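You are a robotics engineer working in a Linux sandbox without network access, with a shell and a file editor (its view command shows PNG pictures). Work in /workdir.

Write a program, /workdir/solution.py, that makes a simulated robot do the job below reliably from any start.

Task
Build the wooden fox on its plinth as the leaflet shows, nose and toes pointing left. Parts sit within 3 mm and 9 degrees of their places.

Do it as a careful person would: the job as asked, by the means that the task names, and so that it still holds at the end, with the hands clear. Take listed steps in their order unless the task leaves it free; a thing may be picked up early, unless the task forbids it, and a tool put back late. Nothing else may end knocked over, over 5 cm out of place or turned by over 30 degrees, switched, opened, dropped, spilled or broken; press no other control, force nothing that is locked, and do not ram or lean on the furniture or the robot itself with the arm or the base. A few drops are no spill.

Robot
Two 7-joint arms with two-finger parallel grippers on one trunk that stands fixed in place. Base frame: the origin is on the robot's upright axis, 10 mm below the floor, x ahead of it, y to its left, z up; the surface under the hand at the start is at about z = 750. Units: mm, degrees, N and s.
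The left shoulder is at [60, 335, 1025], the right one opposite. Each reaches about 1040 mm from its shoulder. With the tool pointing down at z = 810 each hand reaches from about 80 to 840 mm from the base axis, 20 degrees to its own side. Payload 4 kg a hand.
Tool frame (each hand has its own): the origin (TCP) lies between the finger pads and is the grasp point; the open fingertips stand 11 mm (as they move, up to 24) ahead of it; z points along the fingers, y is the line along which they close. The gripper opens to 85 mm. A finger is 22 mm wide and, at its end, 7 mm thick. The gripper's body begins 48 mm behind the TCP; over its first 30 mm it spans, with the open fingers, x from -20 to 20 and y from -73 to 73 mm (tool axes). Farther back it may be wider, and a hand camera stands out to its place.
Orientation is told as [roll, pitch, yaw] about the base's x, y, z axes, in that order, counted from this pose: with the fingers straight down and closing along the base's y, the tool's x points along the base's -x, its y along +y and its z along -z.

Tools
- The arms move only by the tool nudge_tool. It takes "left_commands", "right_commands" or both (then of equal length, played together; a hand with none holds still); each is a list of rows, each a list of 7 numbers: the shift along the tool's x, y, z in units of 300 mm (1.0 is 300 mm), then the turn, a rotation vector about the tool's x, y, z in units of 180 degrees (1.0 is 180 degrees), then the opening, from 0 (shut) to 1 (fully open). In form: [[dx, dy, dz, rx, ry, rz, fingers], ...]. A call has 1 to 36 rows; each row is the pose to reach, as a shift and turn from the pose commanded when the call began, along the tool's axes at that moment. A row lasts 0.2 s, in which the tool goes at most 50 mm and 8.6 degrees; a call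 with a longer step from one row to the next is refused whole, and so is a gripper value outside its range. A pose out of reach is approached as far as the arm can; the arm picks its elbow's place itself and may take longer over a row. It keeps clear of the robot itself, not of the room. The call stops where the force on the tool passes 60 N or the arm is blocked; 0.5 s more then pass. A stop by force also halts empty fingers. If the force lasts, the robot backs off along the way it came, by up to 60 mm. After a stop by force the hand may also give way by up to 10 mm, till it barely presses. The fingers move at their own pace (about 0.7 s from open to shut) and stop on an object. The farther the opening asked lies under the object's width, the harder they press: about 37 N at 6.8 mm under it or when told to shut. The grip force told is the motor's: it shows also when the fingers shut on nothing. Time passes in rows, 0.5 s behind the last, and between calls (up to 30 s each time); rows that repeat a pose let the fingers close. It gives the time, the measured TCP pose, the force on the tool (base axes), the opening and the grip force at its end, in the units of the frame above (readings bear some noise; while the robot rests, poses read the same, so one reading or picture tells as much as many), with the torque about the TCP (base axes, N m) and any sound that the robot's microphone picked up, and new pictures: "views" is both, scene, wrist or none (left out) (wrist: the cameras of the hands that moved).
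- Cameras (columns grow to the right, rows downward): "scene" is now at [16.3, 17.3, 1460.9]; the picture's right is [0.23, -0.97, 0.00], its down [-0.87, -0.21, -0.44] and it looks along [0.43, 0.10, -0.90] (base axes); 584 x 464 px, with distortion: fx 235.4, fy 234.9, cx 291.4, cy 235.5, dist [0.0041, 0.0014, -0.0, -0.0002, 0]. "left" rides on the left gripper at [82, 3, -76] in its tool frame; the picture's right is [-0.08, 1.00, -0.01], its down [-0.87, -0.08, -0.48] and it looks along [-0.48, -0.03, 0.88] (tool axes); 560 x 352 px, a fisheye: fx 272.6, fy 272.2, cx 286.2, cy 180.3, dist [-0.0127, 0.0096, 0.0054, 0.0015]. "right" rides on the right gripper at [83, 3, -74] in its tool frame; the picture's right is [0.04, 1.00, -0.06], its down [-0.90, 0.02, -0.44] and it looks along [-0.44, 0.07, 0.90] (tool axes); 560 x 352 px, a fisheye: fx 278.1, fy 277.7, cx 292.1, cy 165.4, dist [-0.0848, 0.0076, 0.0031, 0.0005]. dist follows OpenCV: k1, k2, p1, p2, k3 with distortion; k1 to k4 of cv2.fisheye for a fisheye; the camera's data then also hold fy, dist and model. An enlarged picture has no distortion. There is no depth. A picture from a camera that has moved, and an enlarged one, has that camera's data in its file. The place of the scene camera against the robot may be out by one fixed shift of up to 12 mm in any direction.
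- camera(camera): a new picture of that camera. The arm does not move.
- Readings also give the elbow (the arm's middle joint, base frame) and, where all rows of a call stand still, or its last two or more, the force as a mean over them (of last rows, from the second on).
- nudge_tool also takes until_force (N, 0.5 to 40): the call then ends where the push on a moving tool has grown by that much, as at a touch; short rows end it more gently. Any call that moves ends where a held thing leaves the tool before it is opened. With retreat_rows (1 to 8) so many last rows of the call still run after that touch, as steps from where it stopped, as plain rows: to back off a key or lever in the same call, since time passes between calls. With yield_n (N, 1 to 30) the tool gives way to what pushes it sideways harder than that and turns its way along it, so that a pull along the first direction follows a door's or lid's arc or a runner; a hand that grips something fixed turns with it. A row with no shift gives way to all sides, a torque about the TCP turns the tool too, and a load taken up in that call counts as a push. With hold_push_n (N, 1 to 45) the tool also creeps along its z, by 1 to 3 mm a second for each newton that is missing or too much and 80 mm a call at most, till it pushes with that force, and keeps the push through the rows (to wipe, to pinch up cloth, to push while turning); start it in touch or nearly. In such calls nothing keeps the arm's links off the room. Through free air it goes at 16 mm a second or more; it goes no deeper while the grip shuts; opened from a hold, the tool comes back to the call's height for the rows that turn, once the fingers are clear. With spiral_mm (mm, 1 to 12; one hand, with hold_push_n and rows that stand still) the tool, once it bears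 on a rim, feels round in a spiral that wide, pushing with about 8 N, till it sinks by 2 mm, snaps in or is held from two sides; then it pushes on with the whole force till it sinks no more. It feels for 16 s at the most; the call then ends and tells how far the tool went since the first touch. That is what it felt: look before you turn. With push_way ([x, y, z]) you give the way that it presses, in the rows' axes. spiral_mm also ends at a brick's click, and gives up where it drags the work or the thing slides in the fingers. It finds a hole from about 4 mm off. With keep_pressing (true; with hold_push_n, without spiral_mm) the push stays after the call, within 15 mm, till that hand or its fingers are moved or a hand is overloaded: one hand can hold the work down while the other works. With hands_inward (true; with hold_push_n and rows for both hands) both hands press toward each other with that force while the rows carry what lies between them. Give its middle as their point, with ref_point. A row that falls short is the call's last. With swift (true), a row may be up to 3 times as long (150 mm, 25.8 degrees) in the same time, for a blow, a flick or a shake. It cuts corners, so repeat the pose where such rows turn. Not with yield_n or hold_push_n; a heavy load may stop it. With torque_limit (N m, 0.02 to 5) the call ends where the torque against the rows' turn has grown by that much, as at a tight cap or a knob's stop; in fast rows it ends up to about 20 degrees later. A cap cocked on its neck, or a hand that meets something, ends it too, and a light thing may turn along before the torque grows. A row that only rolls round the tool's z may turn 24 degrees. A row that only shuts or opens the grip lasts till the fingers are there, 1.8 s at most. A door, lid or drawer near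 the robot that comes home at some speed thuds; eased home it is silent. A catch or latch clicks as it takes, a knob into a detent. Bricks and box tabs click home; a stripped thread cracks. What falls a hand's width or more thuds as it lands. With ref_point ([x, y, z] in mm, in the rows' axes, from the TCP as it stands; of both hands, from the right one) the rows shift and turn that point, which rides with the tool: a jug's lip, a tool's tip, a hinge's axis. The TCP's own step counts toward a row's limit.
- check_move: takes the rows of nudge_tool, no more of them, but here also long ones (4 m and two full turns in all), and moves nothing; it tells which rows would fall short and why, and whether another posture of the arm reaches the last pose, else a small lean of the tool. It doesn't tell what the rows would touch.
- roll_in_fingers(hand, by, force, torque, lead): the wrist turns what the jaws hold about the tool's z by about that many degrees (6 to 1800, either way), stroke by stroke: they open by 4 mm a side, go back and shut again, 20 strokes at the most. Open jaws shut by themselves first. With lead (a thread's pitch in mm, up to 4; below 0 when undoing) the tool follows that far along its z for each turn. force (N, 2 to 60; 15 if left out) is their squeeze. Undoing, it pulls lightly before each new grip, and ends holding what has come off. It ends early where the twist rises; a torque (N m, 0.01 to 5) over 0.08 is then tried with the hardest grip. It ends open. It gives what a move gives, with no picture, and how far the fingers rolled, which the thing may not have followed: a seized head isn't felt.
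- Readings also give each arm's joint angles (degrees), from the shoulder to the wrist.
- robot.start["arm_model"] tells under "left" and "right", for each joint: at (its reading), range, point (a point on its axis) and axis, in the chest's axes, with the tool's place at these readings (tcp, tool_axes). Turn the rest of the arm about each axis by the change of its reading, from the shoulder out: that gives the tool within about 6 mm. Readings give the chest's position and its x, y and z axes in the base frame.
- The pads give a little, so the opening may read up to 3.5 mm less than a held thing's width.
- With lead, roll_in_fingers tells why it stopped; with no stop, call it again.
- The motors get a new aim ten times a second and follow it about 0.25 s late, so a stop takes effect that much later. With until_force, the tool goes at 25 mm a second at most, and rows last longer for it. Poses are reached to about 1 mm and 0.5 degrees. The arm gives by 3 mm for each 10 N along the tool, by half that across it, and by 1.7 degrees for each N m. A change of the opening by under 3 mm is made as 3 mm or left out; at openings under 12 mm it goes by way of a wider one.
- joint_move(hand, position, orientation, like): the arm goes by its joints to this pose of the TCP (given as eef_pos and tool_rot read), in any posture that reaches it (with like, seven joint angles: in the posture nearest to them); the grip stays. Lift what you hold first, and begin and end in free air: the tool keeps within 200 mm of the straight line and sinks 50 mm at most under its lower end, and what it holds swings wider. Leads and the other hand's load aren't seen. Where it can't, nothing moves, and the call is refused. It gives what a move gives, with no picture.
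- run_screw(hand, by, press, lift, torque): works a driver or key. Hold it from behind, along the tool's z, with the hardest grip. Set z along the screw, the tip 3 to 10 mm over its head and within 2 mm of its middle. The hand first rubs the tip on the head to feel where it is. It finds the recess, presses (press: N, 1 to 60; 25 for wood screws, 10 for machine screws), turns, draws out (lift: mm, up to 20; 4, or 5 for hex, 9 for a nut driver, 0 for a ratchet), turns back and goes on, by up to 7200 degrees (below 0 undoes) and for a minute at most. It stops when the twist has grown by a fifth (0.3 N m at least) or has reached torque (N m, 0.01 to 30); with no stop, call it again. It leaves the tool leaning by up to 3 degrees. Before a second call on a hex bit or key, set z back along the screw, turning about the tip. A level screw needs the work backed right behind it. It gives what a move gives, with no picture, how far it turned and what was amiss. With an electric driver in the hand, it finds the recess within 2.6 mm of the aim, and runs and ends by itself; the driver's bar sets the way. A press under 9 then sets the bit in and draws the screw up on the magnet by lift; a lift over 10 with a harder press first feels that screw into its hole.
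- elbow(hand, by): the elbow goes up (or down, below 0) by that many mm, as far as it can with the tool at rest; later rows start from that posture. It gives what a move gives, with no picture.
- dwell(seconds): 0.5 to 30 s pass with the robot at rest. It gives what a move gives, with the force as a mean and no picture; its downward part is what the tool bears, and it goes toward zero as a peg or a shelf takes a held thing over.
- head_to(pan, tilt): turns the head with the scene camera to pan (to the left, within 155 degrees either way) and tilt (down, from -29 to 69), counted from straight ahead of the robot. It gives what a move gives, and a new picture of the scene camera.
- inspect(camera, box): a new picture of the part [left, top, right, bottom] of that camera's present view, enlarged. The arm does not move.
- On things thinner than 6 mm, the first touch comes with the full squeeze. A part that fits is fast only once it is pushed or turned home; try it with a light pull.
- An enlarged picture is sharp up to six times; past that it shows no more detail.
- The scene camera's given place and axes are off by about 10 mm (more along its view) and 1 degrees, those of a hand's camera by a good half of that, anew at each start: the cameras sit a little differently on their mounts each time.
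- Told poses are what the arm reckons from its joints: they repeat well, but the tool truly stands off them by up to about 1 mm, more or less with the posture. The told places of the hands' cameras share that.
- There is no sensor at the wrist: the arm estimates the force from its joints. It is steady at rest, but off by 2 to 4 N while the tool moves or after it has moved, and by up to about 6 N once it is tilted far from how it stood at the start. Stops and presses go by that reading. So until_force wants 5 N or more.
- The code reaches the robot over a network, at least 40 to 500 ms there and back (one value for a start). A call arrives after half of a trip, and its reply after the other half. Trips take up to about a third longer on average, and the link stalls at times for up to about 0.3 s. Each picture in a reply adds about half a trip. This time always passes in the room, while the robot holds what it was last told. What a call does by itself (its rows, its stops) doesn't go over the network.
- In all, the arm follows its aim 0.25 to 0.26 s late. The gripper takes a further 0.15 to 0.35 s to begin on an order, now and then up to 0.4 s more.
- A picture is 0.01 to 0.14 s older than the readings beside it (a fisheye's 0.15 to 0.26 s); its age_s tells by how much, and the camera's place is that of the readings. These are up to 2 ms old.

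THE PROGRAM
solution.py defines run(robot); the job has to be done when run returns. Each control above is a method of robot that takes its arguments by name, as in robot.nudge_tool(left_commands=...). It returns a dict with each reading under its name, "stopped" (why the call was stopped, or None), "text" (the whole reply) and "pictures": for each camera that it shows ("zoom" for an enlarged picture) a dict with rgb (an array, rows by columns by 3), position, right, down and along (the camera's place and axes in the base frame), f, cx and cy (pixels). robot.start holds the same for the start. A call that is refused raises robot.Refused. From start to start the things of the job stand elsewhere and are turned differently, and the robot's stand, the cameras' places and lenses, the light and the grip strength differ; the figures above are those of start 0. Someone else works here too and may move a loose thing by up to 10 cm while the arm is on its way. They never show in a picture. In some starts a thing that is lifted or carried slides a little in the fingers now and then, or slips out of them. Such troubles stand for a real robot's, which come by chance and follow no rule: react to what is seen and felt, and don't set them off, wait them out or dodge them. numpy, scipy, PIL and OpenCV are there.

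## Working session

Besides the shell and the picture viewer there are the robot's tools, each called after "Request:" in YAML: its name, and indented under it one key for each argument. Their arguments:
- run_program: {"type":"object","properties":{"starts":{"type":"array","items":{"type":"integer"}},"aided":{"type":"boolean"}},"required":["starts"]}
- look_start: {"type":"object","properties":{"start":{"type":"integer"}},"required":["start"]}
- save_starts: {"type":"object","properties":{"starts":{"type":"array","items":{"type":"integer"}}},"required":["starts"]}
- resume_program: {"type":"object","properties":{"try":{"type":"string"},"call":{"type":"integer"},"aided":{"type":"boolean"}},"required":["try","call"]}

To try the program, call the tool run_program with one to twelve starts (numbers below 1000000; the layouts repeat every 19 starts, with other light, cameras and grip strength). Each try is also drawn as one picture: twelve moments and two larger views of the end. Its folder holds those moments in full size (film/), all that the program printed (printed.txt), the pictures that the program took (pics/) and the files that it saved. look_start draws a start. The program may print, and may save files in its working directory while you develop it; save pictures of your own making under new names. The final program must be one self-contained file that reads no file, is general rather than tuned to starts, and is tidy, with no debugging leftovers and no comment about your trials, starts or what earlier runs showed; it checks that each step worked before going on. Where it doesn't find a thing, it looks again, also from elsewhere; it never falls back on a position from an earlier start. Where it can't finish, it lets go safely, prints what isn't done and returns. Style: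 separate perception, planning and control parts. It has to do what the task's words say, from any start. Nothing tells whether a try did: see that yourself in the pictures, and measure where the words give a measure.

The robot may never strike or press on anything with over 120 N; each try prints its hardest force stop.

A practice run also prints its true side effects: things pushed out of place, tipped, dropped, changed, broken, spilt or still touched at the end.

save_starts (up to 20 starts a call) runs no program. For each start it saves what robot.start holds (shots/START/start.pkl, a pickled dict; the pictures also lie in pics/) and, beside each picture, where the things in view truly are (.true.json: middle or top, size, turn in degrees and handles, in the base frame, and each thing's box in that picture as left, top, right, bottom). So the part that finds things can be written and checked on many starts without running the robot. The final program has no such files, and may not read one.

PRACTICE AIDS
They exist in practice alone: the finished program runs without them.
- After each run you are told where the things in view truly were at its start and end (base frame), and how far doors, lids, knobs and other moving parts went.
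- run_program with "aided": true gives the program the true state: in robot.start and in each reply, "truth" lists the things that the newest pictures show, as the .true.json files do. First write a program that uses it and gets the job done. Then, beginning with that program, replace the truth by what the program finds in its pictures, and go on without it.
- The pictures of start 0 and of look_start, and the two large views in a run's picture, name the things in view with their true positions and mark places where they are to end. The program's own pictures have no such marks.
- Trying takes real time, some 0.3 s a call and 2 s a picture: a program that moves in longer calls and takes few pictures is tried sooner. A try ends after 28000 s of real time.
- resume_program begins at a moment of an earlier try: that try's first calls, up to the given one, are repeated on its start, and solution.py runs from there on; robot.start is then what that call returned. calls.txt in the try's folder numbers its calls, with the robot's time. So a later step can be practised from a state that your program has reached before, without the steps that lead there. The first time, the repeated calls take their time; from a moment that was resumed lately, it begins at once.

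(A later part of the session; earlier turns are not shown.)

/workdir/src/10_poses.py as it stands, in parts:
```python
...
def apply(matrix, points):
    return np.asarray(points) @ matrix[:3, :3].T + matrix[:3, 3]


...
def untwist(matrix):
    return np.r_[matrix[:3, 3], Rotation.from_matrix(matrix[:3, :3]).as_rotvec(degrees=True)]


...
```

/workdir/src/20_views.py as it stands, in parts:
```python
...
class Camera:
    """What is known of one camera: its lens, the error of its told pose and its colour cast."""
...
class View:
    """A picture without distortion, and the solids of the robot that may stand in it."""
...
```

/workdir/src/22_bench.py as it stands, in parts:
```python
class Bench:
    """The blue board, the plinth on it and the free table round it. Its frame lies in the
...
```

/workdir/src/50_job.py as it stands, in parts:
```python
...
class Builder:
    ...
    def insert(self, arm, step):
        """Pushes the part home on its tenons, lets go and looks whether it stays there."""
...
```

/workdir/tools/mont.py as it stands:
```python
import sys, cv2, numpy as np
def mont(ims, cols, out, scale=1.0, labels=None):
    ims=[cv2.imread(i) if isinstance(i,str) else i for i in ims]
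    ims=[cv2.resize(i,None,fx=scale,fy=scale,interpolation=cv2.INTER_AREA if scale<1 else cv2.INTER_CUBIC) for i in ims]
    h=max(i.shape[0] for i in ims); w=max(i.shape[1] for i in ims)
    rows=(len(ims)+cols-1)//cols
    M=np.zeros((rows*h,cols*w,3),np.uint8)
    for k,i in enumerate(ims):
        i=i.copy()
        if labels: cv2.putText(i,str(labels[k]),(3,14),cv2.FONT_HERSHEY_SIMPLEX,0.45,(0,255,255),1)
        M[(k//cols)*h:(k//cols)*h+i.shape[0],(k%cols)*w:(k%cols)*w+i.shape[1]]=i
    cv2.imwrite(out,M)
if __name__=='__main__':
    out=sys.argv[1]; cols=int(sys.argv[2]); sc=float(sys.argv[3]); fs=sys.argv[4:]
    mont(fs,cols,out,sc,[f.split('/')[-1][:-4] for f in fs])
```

```bash
cd /workdir && cat src/40_control.py src/50_job.py
```

```text
# ======================================================================================
# Control
# ======================================================================================

class Rig:
    """The link to the robot; it keeps the newest readings."""

    def __init__(self, robot):
        self.robot = robot
        self.readings = robot.start

    def call(self, control, **arguments):
        try:
            reply = getattr(self.robot, control)(**arguments)
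        except self.robot.Refused as refusal:
            raise Trouble(f"{control} was refused: {refusal}") from refusal
        if "left_eef_pos" in reply:
            self.readings = reply
        return reply

    def picture(self, camera):
        return self.call("camera", camera=camera)["pictures"][camera]

    def zoom(self, camera, frame, points, covers=()):
        """An enlarged view of the points by the camera that now stands at this frame."""
        box = camera.box_around(apply(inv(frame), points))
        if box is None:
            raise Trouble(f"the {camera.name} camera does not face the place")
        return View(self.call("inspect", camera=camera.name, box=box)["pictures"]["zoom"], camera, covers)


class Arm:
    def __init__(self, rig, side):
        self.rig, self.side = rig, side
        self.kinematics = Kinematics(rig.robot.start, side)
        self.camera = Camera(side, rig.picture(side))
        self.told_mount = inv(self.tool) @ told_frame(self.camera.lens)
        self.opening = min(self.width, 85)
        self.aim, self.free_moves = self.tool, 1
        self.held = None

    def reading(self, name):
        return self.rig.readings[f"{self.side}_{name}"]

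    @property
    def tool(self):
        rotation = Rotation.from_euler("xyz", self.reading("tool_rot"), degrees=True)
        return pose(rotation.as_matrix() @ FINGERS_DOWN, self.reading("eef_pos"))

    @property
    def width(self):
        return self.reading("width")

    @property
    def force(self):
        return norm(self.reading("ft_force"))

    @property
    def roll(self):
        return self.kinematics.roll_sign * self.reading("joint angles")[6]

    @property
    def mount(self):
        return self.told_mount @ self.camera.correction

    @property
    def solids(self):
        return [solid.at(self.tool) for solid in hand_solids(round(self.width + 1))]

    @property
    def holding(self):
        return self.reading("gripper_force") > 4 and self.width > 6

    def lookout(self, point, distance, rotation, slant=12, aside=0):
        """A tool pose from which the hand's camera sees the point at these angles to the fingers."""
        sight = turn(Y, -slant) @ turn(X, aside) @ Z
        return self.kinematics.eased(pose(rotation, point - rotation @ (self.mount[:3, 3] + distance * sight)), point)

    def look(self, points):
        return self.rig.zoom(self.camera, self.tool @ self.mount, points, self.solids[:6])

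    def follow(self, path, step=48, swing=8, rest=0, free=False, **options):
        """Goes through the poses in straight lines. Returns why it ended early, or None."""
        path = list(path)
        if swing > 8.5:
            options["swift"] = True
        while path:
            poses = [self.aim]
            while path and len(poses) <= 36 - rest:
                distance, angle = gap(poses[-1], path[0])
                count = int(max(distance / step, angle / swing)) + 1
                poses.append(path.pop(0) if count == 1 else blend(poses[-1], path[0], 1 / count))
            rows = [[*(untwist(inv(self.aim) @ tool) / [300, 300, 300, 180, 180, 180]).tolist(), self.opening / 85]
                    for tool in poses[1:] + poses[-1:] * rest]
            reply = self.rig.call("nudge_tool", **{f"{self.side}_commands": rows}, **options)
            if reply["stopped"]:
                self.aim, self.free_moves = self.tool, 0
                return reply["stopped"]
            # Rows count from the commanded pose, which is not told: in free air it is the readings' mean.
            self.aim = poses[-1]
            if free and self.force < 9:
                distance, angle = gap(self.tool, self.aim)
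                self.free_moves = self.free_moves + 1 if distance < 1.5 and angle < 1 else 1
                self.aim = blend(self.aim, self.tool, 1 / min(self.free_moves, 5))
        return None

    def go(self, path, **options):
        """Goes through free air to the last of the poses."""
        stopped = self.follow(path, free=True, **options)
        if not stopped and gap(self.aim, path[-1])[0] > 1.5:
            stopped = self.follow(path[-1:], free=True, **options)
        if stopped or gap(self.tool, path[-1])[0] > 5:
            raise Trouble(f"the {self.side} arm did not get through: {stopped or 'it fell short'}")

    def feel(self, goal, force):
        """Goes gently toward the goal till it is there or meets that much force."""
        self.follow([goal], step=4, until_force=force)

    def probe(self, point):
        """The height at which the shut fingers touch the level surface near this point."""
        self.opening = 0
        tips = self.kinematics.rolled(pose(FINGERS_DOWN, point), np.clip(self.roll, -130, 130))
        above = self.kinematics.eased(shift((fingertip(0) + 25) * Z) @ tips, point + 25 * Z)
        self.go([self.kinematics.eased(shift(40 * Z) @ above), above])
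        self.feel(shift(-50 * Z) @ above, 6)
        height = min(solid.at(self.tool).corners[:, 2].min() for solid in hand_solids(0))
        self.go([above, self.kinematics.eased(shift(40 * Z) @ above)])
        self.opening = 85
        if abs(height - point[2]) > 22:
            raise Trouble(f"the {self.side} hand felt no surface where it was seen")
        return height

    def grope(self, radius, force):
        """Bears down on a rim and feels round till what is held sinks in."""
        self.follow([self.aim], rest=1, hold_push_n=force, spiral_mm=radius, push_way=(-self.aim[2, :3]).tolist())
        self.aim, self.free_moves = self.tool, 0

    def set_fingers(self, opening):
        self.opening = float(np.clip(opening, 0, 85))
        self.follow([self.aim], rest=1)

    def raise_elbow(self, slack=70):
        if self.kinematics.elbow(self.tool)[2] - self.reading("elbow")[2] > slack:
            self.rig.call("elbow", hand=self.side, by=200)

    def park(self):
        """Takes the hand up to its own side, out of the way of the other arm and the scene camera."""
        kinematics = self.kinematics
        home = kinematics.rolled(pose(FINGERS_DOWN, kinematics.shoulder + [410, 0, 55]), np.clip(self.roll, -130, 130))
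        if gap(self.tool, home)[0] > 20:
            up = kinematics.eased(shift(max(home[2, 3] - 80 - self.tool[2, 3], 0) * Z) @ self.tool)
            if self.follow([up] + kinematics.sweep(up, home, self.roll), swing=20):
                self.unwind(kinematics.rolled(home, 0))
            self.raise_elbow(30)

    def unwind(self, tool):
        """Goes by the joints to the pose, with the elbow up and the wrist amid its range."""
        angles = Rotation.from_matrix(tool[:3, :3] @ FINGERS_DOWN).as_euler("xyz", degrees=True)
        self.rig.call("joint_move", hand=self.side, position=tool[:3, 3].tolist(), orientation=angles.tolist(),
                      like=[0, 15, 0, 85, 0, 80, 0])
        self.aim, self.free_moves = self.tool, 0


# ======================================================================================
# The job
# ======================================================================================

def disc(centre, radius):
    angles = np.radians(np.arange(0, 360, 30))
    return centre + radius * np.c_[np.cos(angles), np.sin(angles), 0 * angles]


def pointing_down(tool):
    return turn_between(tool[:3, 2], -Z) @ tool[:3, :3]


def sight_plinth(view, guess):
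    return search(view, guess.unsure((10, 10, 14), (1.5, 1.5, 3)), tries=12, enough=1)


# Roll of the hand, distance and sideways angle of the views by which a hand's camera is trued.
PLINTH_VIEWS = [(130, 290, 0), (45, 250, 30), (45, 250, -30), (-45, 250, -30), (-45, 250, 30), (-130, 190, 0)]


def measure_bench(rig, arms, pan):
    """Finds board and plinth, and trues the cameras on the plinth. Returns the scene view and the bench."""
    for arm in arms:
        arm.park()
    picture = rig.call("head_to", pan=pan, tilt=55)["pictures"]["scene"]
    overview = View(picture, Camera("scene", picture))
    bench = Bench(overview)
    view = rig.zoom(overview.camera, overview.frame, bench.plinth.surroundings(50))
    plinth = sight_plinth(view, bench.plinth)
    sightings, touches = [(view, inv(view.frame) @ plinth.pose)] * int(plinth.match > LEAST_MATCH), {}
    for arm in arms:
        way, found = (1 if arm.roll > 0 else -1), 0
        for roll, distance, aside in PLINTH_VIEWS:
            centre = bench.plinth.centre
            rotation = arm.kinematics.rolled(pose(FINGERS_DOWN, centre + 150 * Z), way * roll)[:3, :3]
            arm.go(arm.kinematics.sweep(arm.tool, arm.lookout(centre, distance, rotation, 20, aside), arm.roll), swing=20, rest=2)
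            view = arm.look(bench.plinth.surroundings(15 if found else 50))
            if not found:
                bench.adopt_colours(view, overview.camera)
            plinth = sight_plinth(view, bench.plinth if found or touches else bench.find_plinth(view))
            if plinth.match > LEAST_MATCH:
                seen = inv(view.frame) @ plinth.pose
                sightings.append((view, pose(seen[:3, :3], seen[:3, 3] / plinth.shape.scale)))
                bench.plinth, found = calibrate(sightings, touches), found + 1
        if found < 2:
            raise Trouble(f"the {arm.side} camera does not find the plinth")
        touches[arm.camera] = arm.probe(np.r_[bench.plinth.centre[:2], bench.plinth.solids[0].corners[:, 2].max()])
        bench.plinth = calibrate(sightings, touches)
        arm.park()
    return overview, Bench(overview, bench.plinth)


class Builder:
    def __init__(self, robot):
        self.rig = Rig(robot)
        self.arms = {side: Arm(self.rig, side) for side in ("left", "right")}
        self.steps = leaflet()
        self.overview = self.bench = self.world = self.planner = self.taken_from = None

    def set_up(self):
        for pan in (0, 15, -15):
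            try:
                self.overview, self.bench = measure_bench(self.rig, self.arms.values(), pan)
            except Trouble as trouble:
                print(trouble)
                continue
            self.world = World(self.bench)
            self.planner = Planner(self.world, {side: arm.kinematics for side, arm in self.arms.items()})
            return
        raise Trouble("the plinth was not found")

    def travel(self, arm, goal):
        for other in self.arms.values():
            if other is not arm:
                other.park()
        arm.go(self.planner.route(arm.side, arm.aim, arm.roll, goal, arm.width, arm.held), swing=20, rest=2)
        arm.raise_elbow()

    # ---- finding parts ----

    def survey(self):
        """Looks over the whole table with the scene camera, tile by tile."""
        for arm in self.arms.values():
            arm.park()
        covers, found = [solid for arm in self.arms.values() for solid in arm.solids], []
        for middle in self.bench.grid(2, 5):
            points = apply(self.bench.frame, middle + block((-160, 160), (-190, 190), (0,)))
            found += self.parts_in(self.rig.zoom(self.overview.camera, self.overview.frame, points, covers))
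        self.world.loose = distinct(self.world.loose + sorted(found, key=lambda thing: -thing.match * thing.seen))

    def parts_in(self, view):
        world = self.world
        return Finder(view, list(world.shapes.values()), self.bench, world.built.values(), world.loose).parts()

    def look_over(self, arm, point, rotation, distance=300, radius=125):
        self.travel(arm, self.planner.raised(arm.side, arm.lookout(point, distance, rotation), arm.opening))
        return self.parts_in(arm.look(disc(point, radius)))

    def seek(self, step):
        """Looks for the step's part with the scene camera, and then from close by with the hands' cameras."""
        self.survey()
        for point in apply(self.bench.frame, self.bench.grid(3, 8)):
            if self.world.candidates(step):
                return
            arm = self.arms["left" if point[1] > 0 else "right"]
            arm.opening = 85
            rotation = arm.kinematics.rolled(pose(FINGERS_DOWN, point + 200 * Z), 90)[:3, :3]
            self.world.note(self.look_over(arm, point, rotation))
        if not self.world.candidates(step):
            raise Trouble(f"no {step.name} is to be seen")

    def choose(self, step):
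        """The next plan for the step, made on a close look by the hand that is to carry it out.
        None if that look finds the part in its place."""
        world, found, seen_from = self.world, [], None
        for looks in range(8):
            if not world.candidates(step):
                self.seek(step)
            things = sorted(world.candidates(step), key=lambda thing: thing not in found)
            plan = self.planner.next_move(things, step)
            if plan is None:
                raise Trouble(f"there is no way to take the {step.name}")
            arm, rotation = self.arms[plan.side], pointing_down(plan.thing.pose @ plan.grasp.tool)
            turned = gap(pose(rotation), pose(pointing_down(arm.tool)))[1]
            if plan.thing in found and arm is seen_from and (turned < 45 or looks > 2):
                return plan
            arm.opening = plan.opening
            found, seen_from = self.look_over(arm, plan.thing.centre, rotation, 180, plan.thing.shape.radius + 40), arm
            world.forget(plan.thing)
            world.note(found)
            for thing in found:
                if world.in_place(thing, step):
                    return world.build_in(thing, step)
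        raise Trouble(f"the {step.name} is not where it was seen")

    # ---- handling parts ----

    def pick(self, arm, plan):
        grasp, name = plan.grasp, plan.thing.shape.name
        arm.opening = plan.opening
        back = shift((apply(inv(grasp.tool), plan.thing.shape.corners)[:, 2].min() - fingertip(plan.opening) - 10) * Z)
        self.travel(arm, plan.thing.pose @ grasp.tool @ back)
        thing = locate(arm.look(plan.thing.surroundings(10)), plan.thing.unsure((0.3, 0.3, 0.6), (0.3, 0.3, 1)),
                       self.world.others(plan.thing))
        if thing is None or gap(thing.pose, plan.thing.pose)[0] > 4:
            raise Trouble(f"the {name} has moved")
        tool = thing.pose @ grasp.tool
        arm.feel(shift(-1.5 * grasp.flush * Z) @ tool, 8)
        if gap(arm.tool, tool)[0] < 3:
            arm.set_fingers(grasp.width - 5 if grasp.flush else 0)
        if not arm.holding or not -5 < arm.width - grasp.width < 2.5:
            arm.set_fingers(plan.opening)
            arm.go([arm.aim @ back])
            raise Trouble(f"the fingers did not get round the {name}")
        self.world.forget(plan.thing)
        arm.held, self.taken_from = squeezed(thing.moved(inv(arm.tool)), grasp), thing.pose

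    def in_hand(self, arm):
        """Looks how the part lies between the fingers now. Returns it at its pose in the room."""
        expected = arm.held.moved(arm.tool)
        seen = arm.holding and locate(arm.look(expected.surroundings(10)), expected, self.world.others(),
                                      (4, 1, 4), (2, 10, 2), arm.tool[:3, :3])
        if not seen:
            raise Trouble(f"the {expected.shape.name} does not lie in the fingers as it should")
        arm.held = seen.moved(inv(arm.tool)).unsure(*PLAY_IN_HAND)
        return seen

    def let_go(self, arm, spare):
        """Opens the fingers and draws back. Returns the part as it was left."""
        left = arm.held.moved(arm.tool).unsure(0.7, 1.5)
        arm.set_fingers(arm.width + spare)
        arm.held = None
        self.world.note([left])
        arm.go([arm.kinematics.eased(arm.tool @ shift(-45 * Z))], rest=2)
        return left

    def lay(self, arm, place):
        """Sets the part down on the bench."""
        tool = place @ inv(arm.held.pose)
        self.travel(arm, shift(40 * Z) @ tool)
        arm.feel(shift(-1.5 * Z) @ tool, 8)
        self.let_go(arm, 14)

    def seat_seen(self, arm, step):
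        """Brings the part beside its place and looks where the tenons stand."""
        world = self.world
        tool = world.drawn(step).pose @ inv(arm.held.pose)
        beside = shift(25 * Z - (25 + arm.held.corners[:, 0].max()) * unit(tool[:3, 0] * [1, 1, 0])) @ tool
        self.travel(arm, self.planner.raised(arm.side, beside, arm.width, arm.held))
        view = arm.look(disc(world.drawn(step).pose[:3, 3], 50))
        seen = [locate(view, thing.unsure(0.8, (0.3, 0.3, 1)), [arm.held.moved(arm.tool), *world.others(thing)], 1.5, 2)
                for thing in world.supports(step)]
        for below, thing in zip(step.supports, seen):
            if thing is None or not world.in_place(thing, below):
                world.doubt(below)
                raise Trouble(f"the {below.name} under it is not in its place")
            world.built[below] = thing
        return world.seat(step, seen if all(seen) else world.supports(step))

    def insert(self, arm, step):
        """Pushes the part home on its tenons, lets go and looks whether it stays there."""
        for _ in range(3):
            seat = self.seat_seen(arm, step)
            self.in_hand(arm)
            tool = seat @ inv(arm.held.pose)
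            above = arm.kinematics.eased(shift((arm.tool[2, 3] - tool[2, 3]) * Z) @ tool)
            arm.go([above])
            arm.follow([shift(12 * Z) @ tool, shift(-4 * Z) @ tool], step=4, until_force=14)
            if 2.5 < arm.tool[2, 3] - tool[2, 3] < 11:
                arm.grope(3, 10)
            if arm.tool[2, 3] - tool[2, 3] < 2.5 and self.world.in_place(self.in_hand(arm), step):
                break
            arm.go([shift(12 * Z) @ arm.tool, above], step=12)
        else:
            raise Trouble(f"the {step.name} does not go home")
        left = self.let_go(arm, 7)
        seen = locate(arm.look(left.surroundings(10)), left, self.world.others(left))
        if seen is None or not self.world.in_place(seen, step):
            raise Trouble(f"the {step.name} is not seen in its place")
        self.world.forget(left)
        self.world.build_in(seen, step)

    def free_hands(self):
        """Puts back what a hand still holds, and looks for what has slipped out of one."""
        for arm in self.arms.values():
            if arm.held and arm.holding:
                self.lay(arm, self.taken_from)
            elif arm.held:
                below = np.r_[arm.tool[:2, 3], self.bench.height]
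                arm.held = None
                arm.set_fingers(arm.width)
                self.world.note(self.look_over(arm, below, pointing_down(arm.tool)))
                self.survey()

    def attempt(self, step):
        self.free_hands()
        plan = self.choose(step)
        if plan:
            arm = self.arms[plan.side]
            self.pick(arm, plan)
            if plan.place is None:
                self.insert(arm, step)
            else:
                self.lay(arm, plan.place)

    def review(self):
        """Looks once more at those parts of the finished fox on which nothing stands."""
        world = self.world
        tops = [step for step in self.steps if not any(step in other.supports for other in self.steps)]
        middle = np.mean([world.built[step].centre for step in tops], axis=0)
        above = pose(FINGERS_DOWN, middle + 100 * Z)
        arm = min(self.arms.values(), key=lambda arm: arm.kinematics.stretch(above))
        arm.opening = 85
        rotation = arm.kinematics.rolled(above, np.clip(arm.roll, -130, 130))[:3, :3]
        self.travel(arm, arm.lookout(middle, 220, rotation, 20))
        for step in tops:
            thing = world.built[step]
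            seen = locate(arm.look(thing.surroundings(10)), thing.unsure(0.7, 1.5), world.others(thing))
            if seen is None or not world.in_place(seen, step):
                world.doubt(step)

    @property
    def open_steps(self):
        return [step for step in self.steps if not self.world or step not in self.world.built]

    def build(self, attempts=10):
        """Works through the steps in their order, till all are done or one has failed too often."""
        used = dict.fromkeys(self.steps, 0)
        while self.open_steps and used[self.open_steps[0]] < attempts:
            step = self.open_steps[0]
            used[step] += 1
            try:
                self.attempt(step)
                if not self.open_steps:
                    self.review()
            except Trouble as trouble:
                print(f"{step.name}: {trouble}")

    def withdraw(self):
        self.free_hands()
        for arm in self.arms.values():
            arm.park()


def run(robot):
    builder = Builder(robot)
    try:
        builder.set_up()
        builder.build()
        builder.withdraw()
    except Trouble as trouble:
        print(trouble)
    missing = ", ".join(step.name for step in builder.open_steps)
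    print(f"Not done: {missing}." if missing else "The fox is built.")
```

```bash
cd /workdir && cat tools/hook.py tools/build.sh tools/sum.sh tools/lg.sh tools/pic.sh tools/dev.py; ls runs tools shots
```

```text
# ---------------- dev hook ----------------
import time as _t, pickle as _pk, traceback as _tb, os as _os
np.set_printoptions(precision=2,suppress=True,linewidth=220)
class D: out=None; rig=None; n=0; views=[]; truth={}; b=None; t0=0
def log(*a):
    print(f"[{D.rig.readings['time'] if D.rig else 0:.0f} {_t.time()-D.t0:.0f} #{D.n}]",' '.join(' '.join(map(str,a)).replace('np.float64','').replace('array','').split(' ')).replace('   ',' ').replace('  ',' '),file=D.out,flush=True)
def _wrap(owner,name,after=None,before=None):
    f=getattr(owner,name) if owner else globals()[name]
    def g(*a,**k):
        if before: before(*a,**k)
        r=f(*a,**k)
        if after: after(r,*a,**k)
        return r
    if owner: setattr(owner,name,g)
    else: globals()[name]=g
def _draw(view,things,tag,others=()):
    im=np.ascontiguousarray((255*(view.rgb[...,::-1].clip(0,255)/255)**0.7).astype(np.uint8))
    for t in things:
        o=Outline(view,t,in_the_way(view.covers+solids_of([x for x in others if x is not t]),t,view.eye))
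        for q in o.pixels: cv2.circle(im,(int(q[0]*8),int(q[1]*8)),8,(0,255,0),-1,cv2.LINE_AA,3)
        if len(o.pixels): cv2.putText(im,f'{t.shape.name} {t.match:.2f}',(int(o.pixels[:,0].min()),max(30,int(o.pixels[:,1].min())-4)),0,0.55,(255,0,255),2)
    cv2.imwrite(f'o{view.n:04d}_{tag}.jpg',im)
def _call(r,self,control,**k):
    D.rig=self; D.n+=1
    for t in r.get('truth') or []: pass
    if r.get('truth') is not None: D.truth=r['truth']
    D.text=r['text']
    if r.get('stopped') and 'as much as was asked' not in r['stopped']: log('   stopped:',r['stopped'][:200])
    snd=[l for l in r['text'].splitlines() if 'sound' in l.lower() or 'heard' in l.lower()]
    if snd: log('   sound',snd)
_wrap(Rig,'call',_call)
def _zoom(v,self,*a,**k): v.n=D.n
_wrap(Rig,'zoom',_zoom)
def _s(t): return f"{t.shape.name}@{t.pose[:3,3].round(1)} yaw {np.degrees(np.arctan2(t.pose[1,0],t.pose[0,0])):.1f} tilt {t.tilt:.1f} m{t.edges:.2f} p{t.paint:.2f} s{t.seen:.2f}" if t else 'None'
def _th(t): return t and (t.shape.name,t.shape.scale,t.pose,t.covariance,t.edges,t.paint,t.seen)
def _keep(kind,view,**k):
    c=view.camera
    with open('views.pkl','ab') as f: _pk.dump(dict(kind=kind,n=view.n,cam=(c.name,c.correction,c.board_warmth,c.table_warmth,c.board_value),covers=[(s.corners,s.planes) for s in view.covers],told=view.told,focal=view.focal,middle=view.middle,png=cv2.imencode('.png',view.raw)[1],truth=D.truth,**k),f)
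def _vinit(r,self,picture,*a,**k): self.raw=picture['rgb']; self.n=D.n
_wrap(View,'__init__',_vinit)
def _sp(r,view,guess): log('plinth',view.camera.name,_s(r)); _draw(view,[r],'plinth'); _keep('plinth',view,guess=_th(guess),result=_th(r))
_wrap(None,'sight_plinth',_sp)
_wrap(None,'calibrate',lambda r,s,t:t and log('cal',_s(r),round(r.shape.scale,4),list(t.values()),[untwist(c.correction) for c in {v.camera:0 for v,_ in s}]))
def _loc(r,view,exp,others=(),*a,**k):
    log('  locate',_s(r),'miss',r and untwist(inv(exp.pose)@r.pose)); _draw(view,[r or exp],'loc_'+exp.shape.name+('' if r else '_FAIL'),others)
    _keep('locate',view,guess=_th(exp),result=_th(r),others=[_th(o) for o in others],args=(a,k))
_wrap(None,'locate',_loc)
def _parts(r,self,view):
    log(' parts',view.camera.name,'; '.join(_s(t) for t in r)); _draw(view,r,'find',r+self.world.fixed)
    b=self.bench
    _keep('find',view,result=[_th(t) for t in r],built=[_th(t) for t in self.world.built.values()],hints=[_th(t) for t in self.world.loose],bench={**b.__dict__,'plinth':_th(b.plinth)})
_wrap(Builder,'parts_in',_parts)
_wrap(Builder,'survey',lambda r,self:log('SURVEY',len(self.world.loose),sorted(t.shape.name for t in self.world.loose)))
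_wrap(Builder,'attempt',before=lambda self,step,*a:(setattr(D,'b',self),log('STEP',step.name,step.position[:2])))
_wrap(Planner,'next_move',lambda p,*a:log(' plan',p and (p.side,_s(p.thing),untwist(p.grasp.tool@pose(FINGERS_DOWN)).round(),round(p.grasp.width,1),round(p.opening),None if p.place is None else untwist(p.place).round())))
_wrap(Arm,'set_fingers',lambda r,self,o:log('  fingers',round(o,1),self.width,self.reading('gripper_force'),'F',self.reading('ft_force')))
def _fol(r,self,path,**k):
    e=(self.tool-path[-1])[:3,3]; q=np.round(self.reading('joint angles')).astype(int)
    if 'until_force' in k: log('  feel','STOP' if r else '',e,'F',self.reading('ft_force'),'q',q)
    elif 'spiral_mm' in k: log('  SPIRAL',e,self.reading('ft_force'),D.text[:300])
    elif k.get('free') and (r or norm(e)>2): log('  FOLLOW',self.side,r and r[:60],e,self.tool[:3,3],q,self.reading('ft_force'),'' if r else D.text[:D.text.find('time')][:300])
_wrap(Arm,'follow',_fol)
_wrap(World,'build_in',lambda r,self,t,step:log(' BUILT',step.name,untwist(inv(self.drawn(step).pose)@t.pose)))
_wrap(Trouble,'__init__',lambda r,self,*a:log('TROUBLE',*a))
_run=run
def run(robot):
    D.out=open('out.txt','w'); D.t0=_t.time(); D.n=0; D.rig=None
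    import builtins; globals()['print']=lambda *a,**k: builtins.print(*a,**k) if 'file' in k or a[0]=='built' else None
    try: _run(robot)
    except Exception: log(_tb.format_exc()); print('built','EXC',_tb.format_exc()[-200:])
    log('END'); D.b and _pk.dump(dict(plinth=_th(D.b.bench.plinth),built=[(s.name,s.position,_th(t)) for s,t in D.b.world.built.items()]),open('end.pkl','wb')); print('built',D.b and len(D.b.world.built),'t',D.rig.readings['time'],'wall',round(_t.time()-D.t0))
#!/bin/bash
cd /workdir; cat src/*.py > solution.py; [ "$1" = final ] || cat tools/hook.py $1 >> solution.py; python3 -m py_compile solution.py && python3 -c "import solution" && wc -l solution.py
#!/bin/bash
for d in "$@"; do f=$d/out.txt; echo "== $d $(grep ' cal ' $f | tail -1 | grep -o 's0.00 [0-9.]*' ) built $(grep -c BUILT $f) $(tail -1 $f)"; grep "TROUBLE\|FOLLOW\|SPIRAL\|sound\|SURVEY\|Error" $f | sed -E "s/SURVEY ([0-9]+).*/SURVEY \1/; s/; the commanded pose.*//" | cut -c1-${W:-170} | head -${N:-14}; done
#!/bin/bash
awk -F'#' -v a=$2 -v b=$3 '{split($2,x,"]"); if (x[1]>=a&&x[1]<=b) print}' /workdir/runs/$1/out.txt | grep -v "parts scene" | cut -c1-${W:-200}
#!/bin/bash
# pic.sh run cols scale n1 n2 ...
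cd /workdir/runs/$1; c=$2; s=$3; shift 3; python3 /workdir/tools/mont.py /workdir/tmp/a.png $c $s $(for n in "$@"; do ls o$(printf %04d $n)_* 2>/dev/null; done)
"""loads src/ as one namespace for offline work"""
import glob,sys,pickle,time,json
sys.path.insert(0,'/workdir/tools')
from mont import mont
for _f in sorted(glob.glob('/workdir/src/*.py')): exec(compile(open(_f).read(),_f,'exec'))
np.set_printoptions(precision=2,suppress=True,linewidth=200)
def draw(view,things,others=(),gamma=0.7,text=True,r=8):
    im=np.ascontiguousarray((255*(view.rgb[...,::-1].clip(0,255)/255)**gamma).astype(np.uint8))
    for t in things:
        o=Outline(view,t,in_the_way(view.covers+solids_of([x for x in others if x is not t]),t,view.eye))
        for q in o.pixels: cv2.circle(im,(int(q[0]*8),int(q[1]*8)),r,(0,255,0),-1,cv2.LINE_AA,3)
        if text and len(o.pixels): cv2.putText(im,f'{t.shape.name} {t.match:.2f}',(int(o.pixels[:,0].min()),max(30,int(o.pixels[:,1].min())-4)),0,0.55,(255,0,255),2)
    return im
def fk(st,side,q):
    m=st['arm_model'][side]; T=pose(np.array(st['chest axes']).T,st['chest position']); pts=[]
    for p,a,q0,qq in zip(m['point'],m['axis'],m['at'],q):
        pts.append(apply(T,p)); T=T@pose(turn(np.array(a),qq-q0),p)@shift(-np.array(p))
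    return T@pose(np.array(m['tool_axes']).T,m['tcp']),np.array(pts)
_sh={}
def th(t):
    if not t: return None
    if t[:2] not in _sh: _sh[t[:2]]=Shape(t[0],KIT.get(t[0],PLINTH),t[1])
    return Thing(_sh[t[:2]],*t[2:])
def views(run):
    out={}
    with open(f'/workdir/runs/{run}/views.pkl','rb') as f:
        while True:
            try: d=pickle.load(f)
            except EOFError: break
            out.setdefault(d['n'],[]).append(d)
    return out
def mkview(d):
    c=Camera(d['cam'][0],None); c.correction,c.board_warmth,c.table_warmth,c.board_value=(d['cam']+(160,))[1:5]; T=d['told']
    v=View(dict(rgb=cv2.imdecode(d['png'],1),f=d['focal'],cx=d['middle'][0]+.5,cy=d['middle'][1]+.5,right=T[:3,0],down=T[:3,1],along=T[:3,2],position=T[:3,3]),c,[Solid(*s) for s in d['covers']])
    return v
def mkbench(d):
    b=Bench.__new__(Bench); b.__dict__.update(d['bench']); b.plinth=th(b.plinth); return b
def S(t): return f"{t.shape.name}@{t.pose[:3,3].round(1)} yaw {np.degrees(np.arctan2(t.pose[1,0],t.pose[0,0])):.1f} tilt {t.tilt:.1f} m{t.edges:.2f} p{t.paint:.2f} s{t.seen:.2f}" if t else 'None'
runs:
002_start1
003_start1
005_start6
006_start6
007_start25
008_start25
008_start6
009_start25
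010_start25
011_start6
012_start6
013_start25
014_start25
015_start0
015_start1
015_start11
015_start7

shots:
0
1
10
1000
100007
11
12
13
14
15
16
17
18
19
2
20
26
3
30
38
4
49
5
6
7
8
9

tools:
build.sh
dev.py
hook.py
lg.sh
mfit.py
mfit2.py
mont.py
pic.sh
show.py
sum.sh
```

View /workdir/start0/pics/000_scene.png

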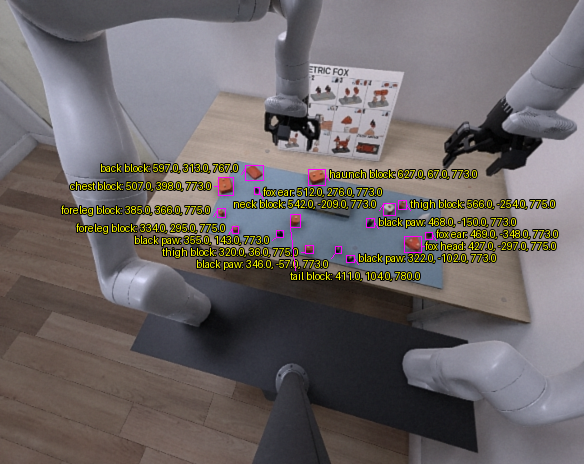

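```bash
cd /workdir && N=30 W=200 tools/sum.sh runs/015*; nproc; grep -h "feel\|SPIRAL\|BUILT\|STEP" runs/015_start1/out.txt | cut -c1-110 | head -90
```

```text
== runs/015_start0 s0.00 0.9231 built 8 [423 377 #195] END
[75 91 #49] SURVEY 19
[124 114 #61]  SPIRAL [ 0.2 0. -5.2] [-0.3, -1.2, -0.3] time: 123.9
[401 351 #194] TROUBLE there is no way to take the chest
[401 353 #194] TROUBLE there is no way to take the chest
[401 355 #194] TROUBLE there is no way to take the chest
[401 357 #194] TROUBLE there is no way to take the chest
[401 359 #194] TROUBLE there is no way to take the chest
[401 360 #194] TROUBLE there is no way to take the chest
[401 362 #194] TROUBLE there is no way to take the chest
[401 364 #194] TROUBLE there is no way to take the chest
[401 365 #194] TROUBLE there is no way to take the chest
[401 367 #194] TROUBLE there is no way to take the chest
== runs/015_start1 s0.00 0.9238 built 17 [663 720 #377] END
[60 47 #35]  FOLLOW right None [1.26 0.8 4.67] [661.5 101.2 822.2] [ 42 75 46 21 -45 86 -111] [0.5, -1.4, 2.6] 
[61 48 #36]  FOLLOW right None [-1.24 -1.1 -4.23] [659. 99.3 813.3] [ 43 75 46 22 -45 86 -110] [0.8, -2.0, 0.2] 
[69 80 #49] SURVEY 17
[168 164 #110] SURVEY 13
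[348 332 #198]  SPIRAL [-0.1 2. -8.6] [-3.4, -4.9, 9.4] time: 347.5
[352 338 #201]  FOLLOW right None [-1.3 1.25 -7.04] [678.8 59.7 868.6] [ 24 70 -28 22 18 85 59] [0.6, -0.9, 1.2] 
[388 369 #220]  FOLLOW left None [-1.94 -0.42 -0.37] [506. 446.1 848. ] [ 14 40 45 101 -34 54 -50] [0.7, 1.7, -2.5] 
[487 527 #268]  SPIRAL [-2.5 -0.7 -5.2] [4.0, 2.2, 6.2] time: 487.2
[491 534 #271]  FOLLOW left None [-1.45 0.56 -5.6 ] [657.8 100.6 900.4] [ 32 54 28 51 -22 79 -101] [0.1, 0.5, -1.2] 
[510 555 #284]  FOLLOW left None [-0.9 -1.71 1.9 ] [658.1 150. 890.5] [ -2 59 -51 55 43 81 49] [2.1, 2.4, -1.8] 
[645 699 #365]  FOLLOW right None [-0.34 1.68 1.3 ] [664.2 43.2 926.3] [ 20 66 -45 25 33 90 55] [0.2, -1.7, 0.6] 
== runs/015_start11 s0.00 1.0338 built 3 [757 735 #418] END
[77 86 #49] SURVEY 16
[224 193 #109]  SPIRAL [-3. -3.7 -0.1] [-0.5, -1.0, 2.3] time: 224.5
[241 213 #116]  SPIRAL [-1. 0.1 -6.2] [0.2, -0.8, 1.1] time: 240.8
[256 233 #124]  SPIRAL [-0.3 -1. -6.3] [0.9, 0.5, 2.3] time: 255.8
[258 237 #126] TROUBLE the paw does not go home
[322 297 #161] TROUBLE the paw does not go home
[375 357 #192] TROUBLE the paw does not go home
[428 415 #223] TROUBLE the paw does not go home
[485 492 #267] SURVEY 14
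[507 497 #270]  FOLLOW right None [0.35 3.02 0.08] [ 447.7 -467. 971.4] [ 14 21 45 101 -15 64 -76] [-3.8, 7.3, 2.0] 
[509 498 #271]  FOLLOW right None [-0.15 3.52 0.08] [ 447.2 -466.5 971.4] [ 14 21 44 101 -15 64 -75] [-4.0, 14.5, 1.3] 
[512 500 #273]  FOLLOW right None [0.24 5.85 0.88] [ 614.2 -464.6 972.2] [ 5 41 38 66 -24 79 -75] [-5.1, 9.9, 2.3] 
[512 500 #273] TROUBLE the right arm did not get through: it fell short
[514 520 #284] SURVEY 14
[532 522 #285]  FOLLOW right None [ 2.38 -1.54 -0.22] [ 283.9 -473. 971.1] [ 14 -1 45 123 3 59 -94] [7.8, 12.8, 0.6] 
[535 524 #287]  FOLLOW right None [-3.15 2.12 0.38] [ 444.2 -467.9 971.7] [ 14 20 44 102 -15 62 -77] [-8.9, 15.8, 4.0] 
[539 526 #289]  FOLLOW right None [-1.76 5.25 1.68] [ 612.2 -465.2 973. ] [ 5 41 38 67 -24 78 -76] [-7.6, 12.9, 2.4] 
[539 526 #289] TROUBLE the right arm did not get through: it fell short
[541 546 #300] SURVEY 14
[559 548 #301]  FOLLOW right None [ 1.68 -1.84 -0.72] [ 283.2 -473.3 970.6] [ 12 -1 43 123 3 59 -94] [7.8, 12.7, 1.2] 
[562 550 #303]  FOLLOW right None [-3.35 2.22 0.38] [ 444. -467.8 971.7] [ 13 20 44 102 -14 62 -77] [-8.3, 14.8, 3.1] 
[566 553 #305]  FOLLOW right None [-2.06 5.05 0.88] [ 611.9 -465.4 972.2] [ 5 41 37 67 -23 78 -76] [-7.1, 13.0, 2.3] 
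[566 553 #305] TROUBLE the right arm did not get through: it fell short
[568 573 #316] SURVEY 14
[586 575 #317]  FOLLOW right None [ 1.98 -1.14 -0.62] [ 283.5 -472.6 970.7] [ 11 -1 42 123 2 59 -93] [7.9, 12.6, -0.5] 
[589 577 #319]  FOLLOW right None [-3.05 2.02 -0.02] [ 444.3 -468. 971.3] [ 13 20 43 102 -14 62 -77] [-8.2, 13.2, 3.7] 
[593 579 #321]  FOLLOW right None [-1.66 5.05 1.78] [ 612.3 -465.4 973.1] [ 5 40 37 67 -23 78 -76] [-8.0, 11.3, 4.3] 
[593 579 #321] TROUBLE the right arm did not get through: it fell short
[595 600 #332] SURVEY 14
[614 602 #333]  FOLLOW right None [ 2.48 -1.94 0.28] [ 284. -473.4 971.6] [ 10 -1 42 123 3 59 -94] [5.0, 11.7, 2.4] 
== runs/015_start7 s0.00 0.9502 built 1 [775 1004 #397] END
[69 80 #49] SURVEY 17
[139 137 #76]  SPIRAL [-3.4 -2.9 -5.7] [3.8, 2.2, 1.5] time: 139.2
[152 153 #84]  SPIRAL [-0.9 -0.4 -6.2] [1.3, -0.6, 1.4] time: 152.3
[165 173 #92]  SPIRAL [-0.7 -2. -6.8] [1.7, -0.2, 0.6] time: 165.3
[167 177 #94] TROUBLE the paw does not go home
[200 209 #110]  SPIRAL [-0.7 -0.5 -6.3] [3.0, -0.6, 0.9] time: 199.7
[212 225 #118]  SPIRAL [-1. -0.2 -7. ] [3.1, 0.4, 0.9] time: 211.6
[223 243 #126]  SPIRAL [-0.5 -0.9 -5.8] [1.9, -0.2, 1.2] time: 223.1
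[225 247 #128] TROUBLE the paw does not go home
[258 280 #144]  SPIRAL [-0.3 -0.5 -6.1] [1.5, 0.2, 0.8] time: 258.0
[271 299 #152]  SPIRAL [-0.3 -0.7 -5.5] [0.9, 0.5, 0.5] time: 270.8
[284 321 #160]  SPIRAL [-1.2 -1. -6.2] [3.5, -1.1, 2.5] time: 283.5
[286 326 #162] TROUBLE the paw does not go home
[320 365 #178]  SPIRAL [-0.4 -0.8 -6.3] [2.8, 0.3, 1.3] time: 319.5
[333 386 #186]  SPIRAL [-0.5 -1.2 -6.5] [2.2, -0.3, 0.8] time: 332.6
[345 407 #194]  SPIRAL [-0.9 -0.6 -6.5] [2.9, -0.1, 1.3] time: 344.9
[347 411 #196] TROUBLE the paw does not go home
[381 451 #212]  SPIRAL [-0.2 -0.8 -6.4] [1.8, 2.1, 1.4] time: 381.2
[394 471 #220]  SPIRAL [-0.3 -1.3 -6.2] [1.9, 1.2, 2.2] time: 394.1
[407 490 #228]  SPIRAL [-0.6 -2.3 -8. ] [1.8, 0.3, 1.0] time: 407.1
[409 494 #230] TROUBLE the paw does not go home
[442 525 #246]  SPIRAL [-0.2 -0.8 -6.4] [2.2, 1.0, 0.7] time: 442.0
[454 541 #254]  SPIRAL [-0.3 -0.2 -5.1] [2.1, 0.2, 0.7] time: 454.1
[468 561 #262]  SPIRAL [-0.5 -1.7 -7. ] [2.0, 1.8, 1.5] time: 467.6
[469 564 #264] TROUBLE the paw does not go home
[517 628 #280]  SPIRAL [-4.8 -0.1 -7.4] [0.3, 2.8, 6.5] time: 516.9
[519 632 #282]  FOLLOW right None [ 0.94 -3.71 -3. ] [515.4 14.4 846.5] [ 29 48 -16 74 14 61 43] [3.3, 0.8, 0.3] 
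[536 663 #289]  SPIRAL [ 1.8 -1. -0.3] [2.0, 0.0, 0.5] time: 535.9
[552 689 #296]  SPIRAL [-1.7 -0.4 0.1] [1.8, -0.1, 1.0] time: 551.5
[553 691 #297] TROUBLE the paw does not go home
2
[32 24 #20]  feel STOP [ 0.03 0.21 24.35] F [0.2, 1.4, -0.9] q [ 39 65 48 58 -44 73 -87]
[63 50 #37]  feel STOP [-0.44 -0.5 25.27] F [0.5, -1.8, 2.2] q [ 43 76 46 23 -44 84 -110]
[69 54 #39] STEP paw (0, 18)
[95 87 #54]  feel [-0.11 -0.22 -0.48] F [0.8, 2.8, -1.7] q [ 53 68 54 56 -50 76 -137]
[105 97 #61]  feel [0.06 0.26 5.06] F [-2.9, 2.1, 8.5] q [ 31 61 35 57 -32 70 -93]
[108 102 #65]  BUILT paw [-0.03 0.35 0.67 0.2 0.03 0.22]
[108 102 #65] STEP paw (0, -18)
[118 108 #70]  feel [-0.01 0.04 0.32] F [0.7, 1.9, 0.9] q [ 4 54 1 70 -1 56 -51]
[127 117 #76]  feel [-0.01 -0.33 3.74] F [-0.9, 1.4, 5.3] q [ 23 54 11 66 -11 60 -104]
[131 122 #80]  BUILT paw [-0.11 -0.11 -0.16 0.25 0.26 0.21]
[131 122 #80] STEP paw (80, 18)
[144 129 #87]  feel [-0.1 0.2 -0.05] F [0.9, 2.3, -0.4] q [ 16 39 -6 107 7 34 -44]
[154 139 #93]  feel [-0.34 -0.53 3.48] F [-1.5, 2.3, 4.6] q [ 27 63 13 46 -13 72 -110]
[157 143 #97]  BUILT paw [ 0.35 0.27 -0.26 0.17 0.25 0.12]
[157 143 #97] STEP paw (80, -18)
[228 196 #136]  feel [ 0.22 -0.13 -0.07] F [0.9, 0.9, 0.4] q [ 44 53 14 74 -10 64 15]
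[239 205 #142]  feel [-0.2 -0.19 3.85] F [-1.3, 2.5, 6.2] q [ 41 63 52 66 -58 73 -81]
[248 216 #149]  feel [-0.21 -0.28 3.26] F [0.1, -0.3, 4.1] q [ 41 63 52 66 -58 73 -81]
[252 221 #153]  BUILT paw [ 0.17 -0.11 -0.35 0.15 0.31 0.07]
[252 221 #153] STEP foreleg (0, 18)
[268 232 #160]  feel [0.29 0.49 0.18] F [0.2, 0.8, -0.8] q [ 21 38 26 114 -38 43 -31]
[278 242 #166]  feel [ 0.64 -0.08 3.7 ] F [0.8, 2.7, 6.1] q [19 61 -7 46 16 78 60]
[282 247 #170]  BUILT foreleg [ 0.22 0.27 0.51 0. -0.24 0.13]
[282 247 #170] STEP foreleg (0, -18)
[292 253 #175]  feel [-0.01 0.13 -0.63] F [0.5, 1.7, -0.8] q [ 5 50 19 82 -18 52 -8]
[303 265 #181]  feel STOP [ 0.14 -0.87 4.05] F [1.2, 0.7, -1.1] q [ 37 58 44 66 -39 71 -87]
[306 270 #185]  BUILT foreleg [ 0.32 0.02 -0. 0.09 0.13 -0.3 ]
[306 270 #185] STEP thigh (80, 18)
[320 278 #191]  feel [-0.9 0.71 0.54] F [-1.3, -0.7, 3.6] q [ -8 55 -26 74 18 49 46]
[330 289 #197]  feel STOP [ 0.58 -0.12 12.99] F [-0.3, -2.1, 1.1] q [ 24 72 -30 23 19 82 59]
[348 332 #198]  SPIRAL [-0.1 2. -8.6] [-3.4, -4.9, 9.4] time: 347.5
[353 340 #203]  BUILT thigh [-0.51 0.52 0.83 0.07 0.22 -0.02]
[353 340 #203] STEP thigh (80, -18)
[363 346 #208]  feel [ 0.3 -0.47 0.48] F [0.8, -1.6, 2.2] q [ 7 40 20 108 -30 43 -28]
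[375 358 #214]  feel [ 0.65 -0.23 4.26] F [-2.4, -3.2, 8.3] q [ 38 64 28 43 -35 75 -104]
[378 364 #218]  BUILT thigh [ 0.01 0.22 0.02 -0.02 -0.04 0.21]
[378 364 #218] STEP chest (0, 0)
[398 378 #227]  feel [0.07 0.46 0.06] F [1.9, 1.9, -0.7] q [ -9 52 23 85 -24 48 13]
[409 395 #233]  feel [ 0.46 -0.14 4.19] F [-0.3, 1.8, 4.6] q [ 35 58 42 59 -36 74 -91]
[413 404 #237]  BUILT chest [0.5 0.78 0.7 0.24 0.19 0.15]
[413 404 #237] STEP haunch (80, 0)
[424 410 #242]  feel [ 0.17 -0.2 -0.42] F [1.2, 0.9, -2.1] q [ 40 75 -24 28 24 80 38]
[435 428 #248]  feel [ 0.28 -0.48 4.07] F [1.1, 3.6, 4.1] q [ 38 62 42 49 -37 79 -100]
[439 435 #252]  BUILT haunch [ 0.49 0.32 0.75 0.17 -0.38 -0.12]
[439 435 #252] STEP back (42, 0)
[460 450 #261]  feel [ 0.14 -0.45 -0.54] F [1.0, 2.6, 0.4] q [ 8 71 32 39 -31 76 -111]
[469 465 #267]  feel STOP [0.53 0.33 9.51] F [1.4, 4.3, -1.8] q [ 32 56 28 53 -24 75 -101]
[487 527 #268]  SPIRAL [-2.5 -0.7 -5.2] [4.0, 2.2, 6.2] time: 487.2
[492 535 #273]  BUILT back [ 0.07 -1. 1.48 -0.42 0.37 -0.87]
[492 535 #273] STEP neck (-10, 0)
[502 542 #278]  feel [-0.24 -0.18 -1.11] F [0.5, 2.8, -1.6] q [ 23 56 28 74 -27 57 -96]
[513 559 #285]  feel [0.5 0.99 3.4 ] F [-0.8, 2.3, 4.5] q [ -2 61 -50 57 43 78 48]
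[516 567 #289]  BUILT neck [-0.22 -0.2 0.37 0.04 -0.05 0.03]
[516 567 #289] STEP head (-14, 0)
[529 574 #294]  feel [-0.09 -0.01 -0.14] F [2.2, 1.9, -1.4] q [ 18 73 38 34 -36 80 -142]
[539 589 #300]  feel [0.57 1.52 3.28] F [-0.2, 3.3, 3.3] q [ 30 53 33 57 -26 76 -95]
[542 596 #304]  BUILT head [-0.26 0.87 0.83 0.05 -0.1 0.17]
[542 596 #304] STEP ear (-15, 13)
[552 602 #309]  feel [-0.17 -0.2 0.24] F [0.8, 0.9, -0.8] q [ 18 62 42 66 -40 66 -141]
[566 617 #316]  feel [0.32 0.4 3.54] F [-0.2, 3.4, 5.2] q [ -2 62 -58 49 48 88 140]
[569 623 #320]  BUILT ear [-0.45 0.55 0.71 0.25 -0.05 0.51]
[569 623 #320] STEP ear (-15, -13)
[583 630 #326]  feel [-0.1 0.5 -0.07] F [-0.9, -0.9, 0.8] q [ 27 64 27 56 -10 51 -52]
[593 642 #332]  feel [0.56 1.34 3.5 ] F [-4.1, -2.5, 5.9] q [ 51 59 19 38 -4 68 -40]
[596 649 #336]  BUILT ear [-0.14 0.85 0.08 -0.12 0.15 -0.59]
[596 649 #336] STEP tail (90, 0)
[607 656 #341]  feel [0.04 0.41 0.2 ] F [0.0, -1.1, 2.5] q [ 1 66 -38 56 28 62 51]
[616 668 #348]  feel [ 0.57 -0.44 3.27] F [-0.8, -2.0, 7.5] q [ 19 67 -39 32 27 81 54]
[620 676 #352]  BUILT tail [0.27 0.06 0.25 0.06 0.49 0.11]
[620 676 #352] STEP tip (100, 0)
[638 687 #359]  feel [-0.11 0.55 -0.05] F [-1.2, -0.1, 3.2] q [ -1 74 -41 37 33 70 47]
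[648 705 #366]  feel [ 0.06 -0.42 3.92] F [-2.8, -2.5, 8.9] q [ 19 67 -45 30 33 85 53]
[651 713 #370]  BUILT tip [1.08 0.55 0.52 0.13 0.01 0.49]
```

```bash
cd /workdir && cat > tmp/sc.py <<'E'
import sys; sys.path.insert(0,'tools')
from dev import *
for s in range(19):
    t=json.load(open(glob.glob(f'shots/{s}/pics/*scene.true.json')[0]))
    if s==0: print(str(t)[:500])
    things=t if isinstance(t,list) else t['things']
    tot=sum(sum(x['size']) for x in things)
    st=pickle.load(open(f'shots/{s}/start.pkl','rb')); pic=st['pictures']['scene']
    try:
        b=Bench(View(pic,Camera('scene',pic))); lim=apply(b.frame,[[*b.low,0],[*b.high,0]])[:,:2].ravel().round(); bd=apply(b.frame,[[*-b.half,0],[*b.half,0]])[:,:2].ravel().round()
    except Exception as e: lim=e
    print(s,len(things),tot,[x['size'] for x in things if 'back' in x['name']],lim,bd,untwist(b.frame)[5].round(1))
E
python3 tmp/sc.py
```

```text
{'time_s': 0.0, 'things': [{'name': 'black paw', 'centre': [346.0, -57.0, 773.0], 'size': [24.0, 15.0, 30.0], 'yaw': 174.0, 'tilt': 0, 'foot_top_z': [758.0, 788.0], 'box': [335, 246, 341, 253]}, {'name': 'black paw', 'centre': [355.0, 143.0, 773.0], 'size': [24.0, 15.0, 30.0], 'yaw': 83.0, 'tilt': 0, 'foot_top_z': [758.0, 788.0], 'box': [276, 230, 283, 237]}, {'name': 'black paw', 'centre': [468.0, -150.0, 773.0], 'size': [24.0, 15.0, 30.0], 'yaw': -28.0, 'tilt': 0, 'foot_top_z': [758.0, 788.0],
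0 16 1448.0 [[63.0, 43.0, 18.0]] [ 257. -635.  783.  631.] [ 290. -389.  629.  390.] -0.8
1 16 1450.0 [[63.0, 43.0, 18.0]] [ 420. -520.  881.  750.] [ 449. -265.  766.  484.] 0.8
2 16 1655.0 [[72.0, 49.0, 20.0]] [ 355. -627.  734.  658.] [ 361. -377.  608.  408.] 4.4
3 16 1591.0 [[69.0, 47.0, 19.0]] [ 354. -648.  691.  642.] [ 366. -397.  608.  393.] 5.4
4 16 1562.0 [[68.0, 46.0, 19.0]] [ 290. -614.  898.  622.] [ 340. -371.  730.  397.] -4.3
5 16 1648.0 [[72.0, 48.0, 20.0]] [ 383. -707.  753.  604.] [ 393. -465.  661.  345.] 5.2
6 16 1560.0 [[68.0, 46.0, 19.0]] [ 349. -710.  783.  573.] [ 367. -463.  652.  332.] 2.7
7 16 1489.0 [[65.0, 44.0, 18.0]] [ 284. -645.  697.  633.] [ 322. -393.  637.  381.] 0.0
8 16 1467.0 [[64.0, 43.0, 18.0]] [ 460. -553.  769.  763.] [ 467. -284.  711.  491.] 5.9
9 16 1560.0 [[68.0, 46.0, 19.0]] [ 289. -666.  682.  618.] [ 315. -412.  572.  374.] 3.4
10 16 1660.0 [[73.0, 49.0, 20.0]] [ 243. -725.  891.  514.] [ 306. -475.  702.  262.] -5.7
11 16 1619.0 [[70.0, 48.0, 20.0]] [ 185. -551.  708.  666.] [ 221. -293.  562.  449.] -0.9
12 16 1501.0 [[65.0, 44.0, 18.0]] [ 305. -613.  881.  601.] [ 359. -377.  738.  362.] -4.5
13 16 1493.0 [[65.0, 44.0, 18.0]] [ 293. -621.  859.  636.] [ 341. -356.  717.  386.] -3.4
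14 16 1655.0 [[72.0, 49.0, 20.0]] [ 331. -597.  846.  698.] [ 387. -329.  745.  442.] -2.7
15 16 1448.0 [[63.0, 43.0, 18.0]] [ 381. -583.  685.  725.] [ 389. -343.  620.  488.] 6.5
16 16 1675.0 [[73.0, 50.0, 20.0]] [ 251. -550.  868.  700.] [ 316. -310.  732.  467.] -6.3
17 16 1467.0 [[64.0, 43.0, 18.0]] [ 194. -534.  722.  756.] [ 232. -288.  553.  495.] 0.0
18 16 1591.0 [[69.0, 47.0, 19.0]] [ 426. -695.  750.  615.] [ 443. -431.  686.  353.] 5.3
```

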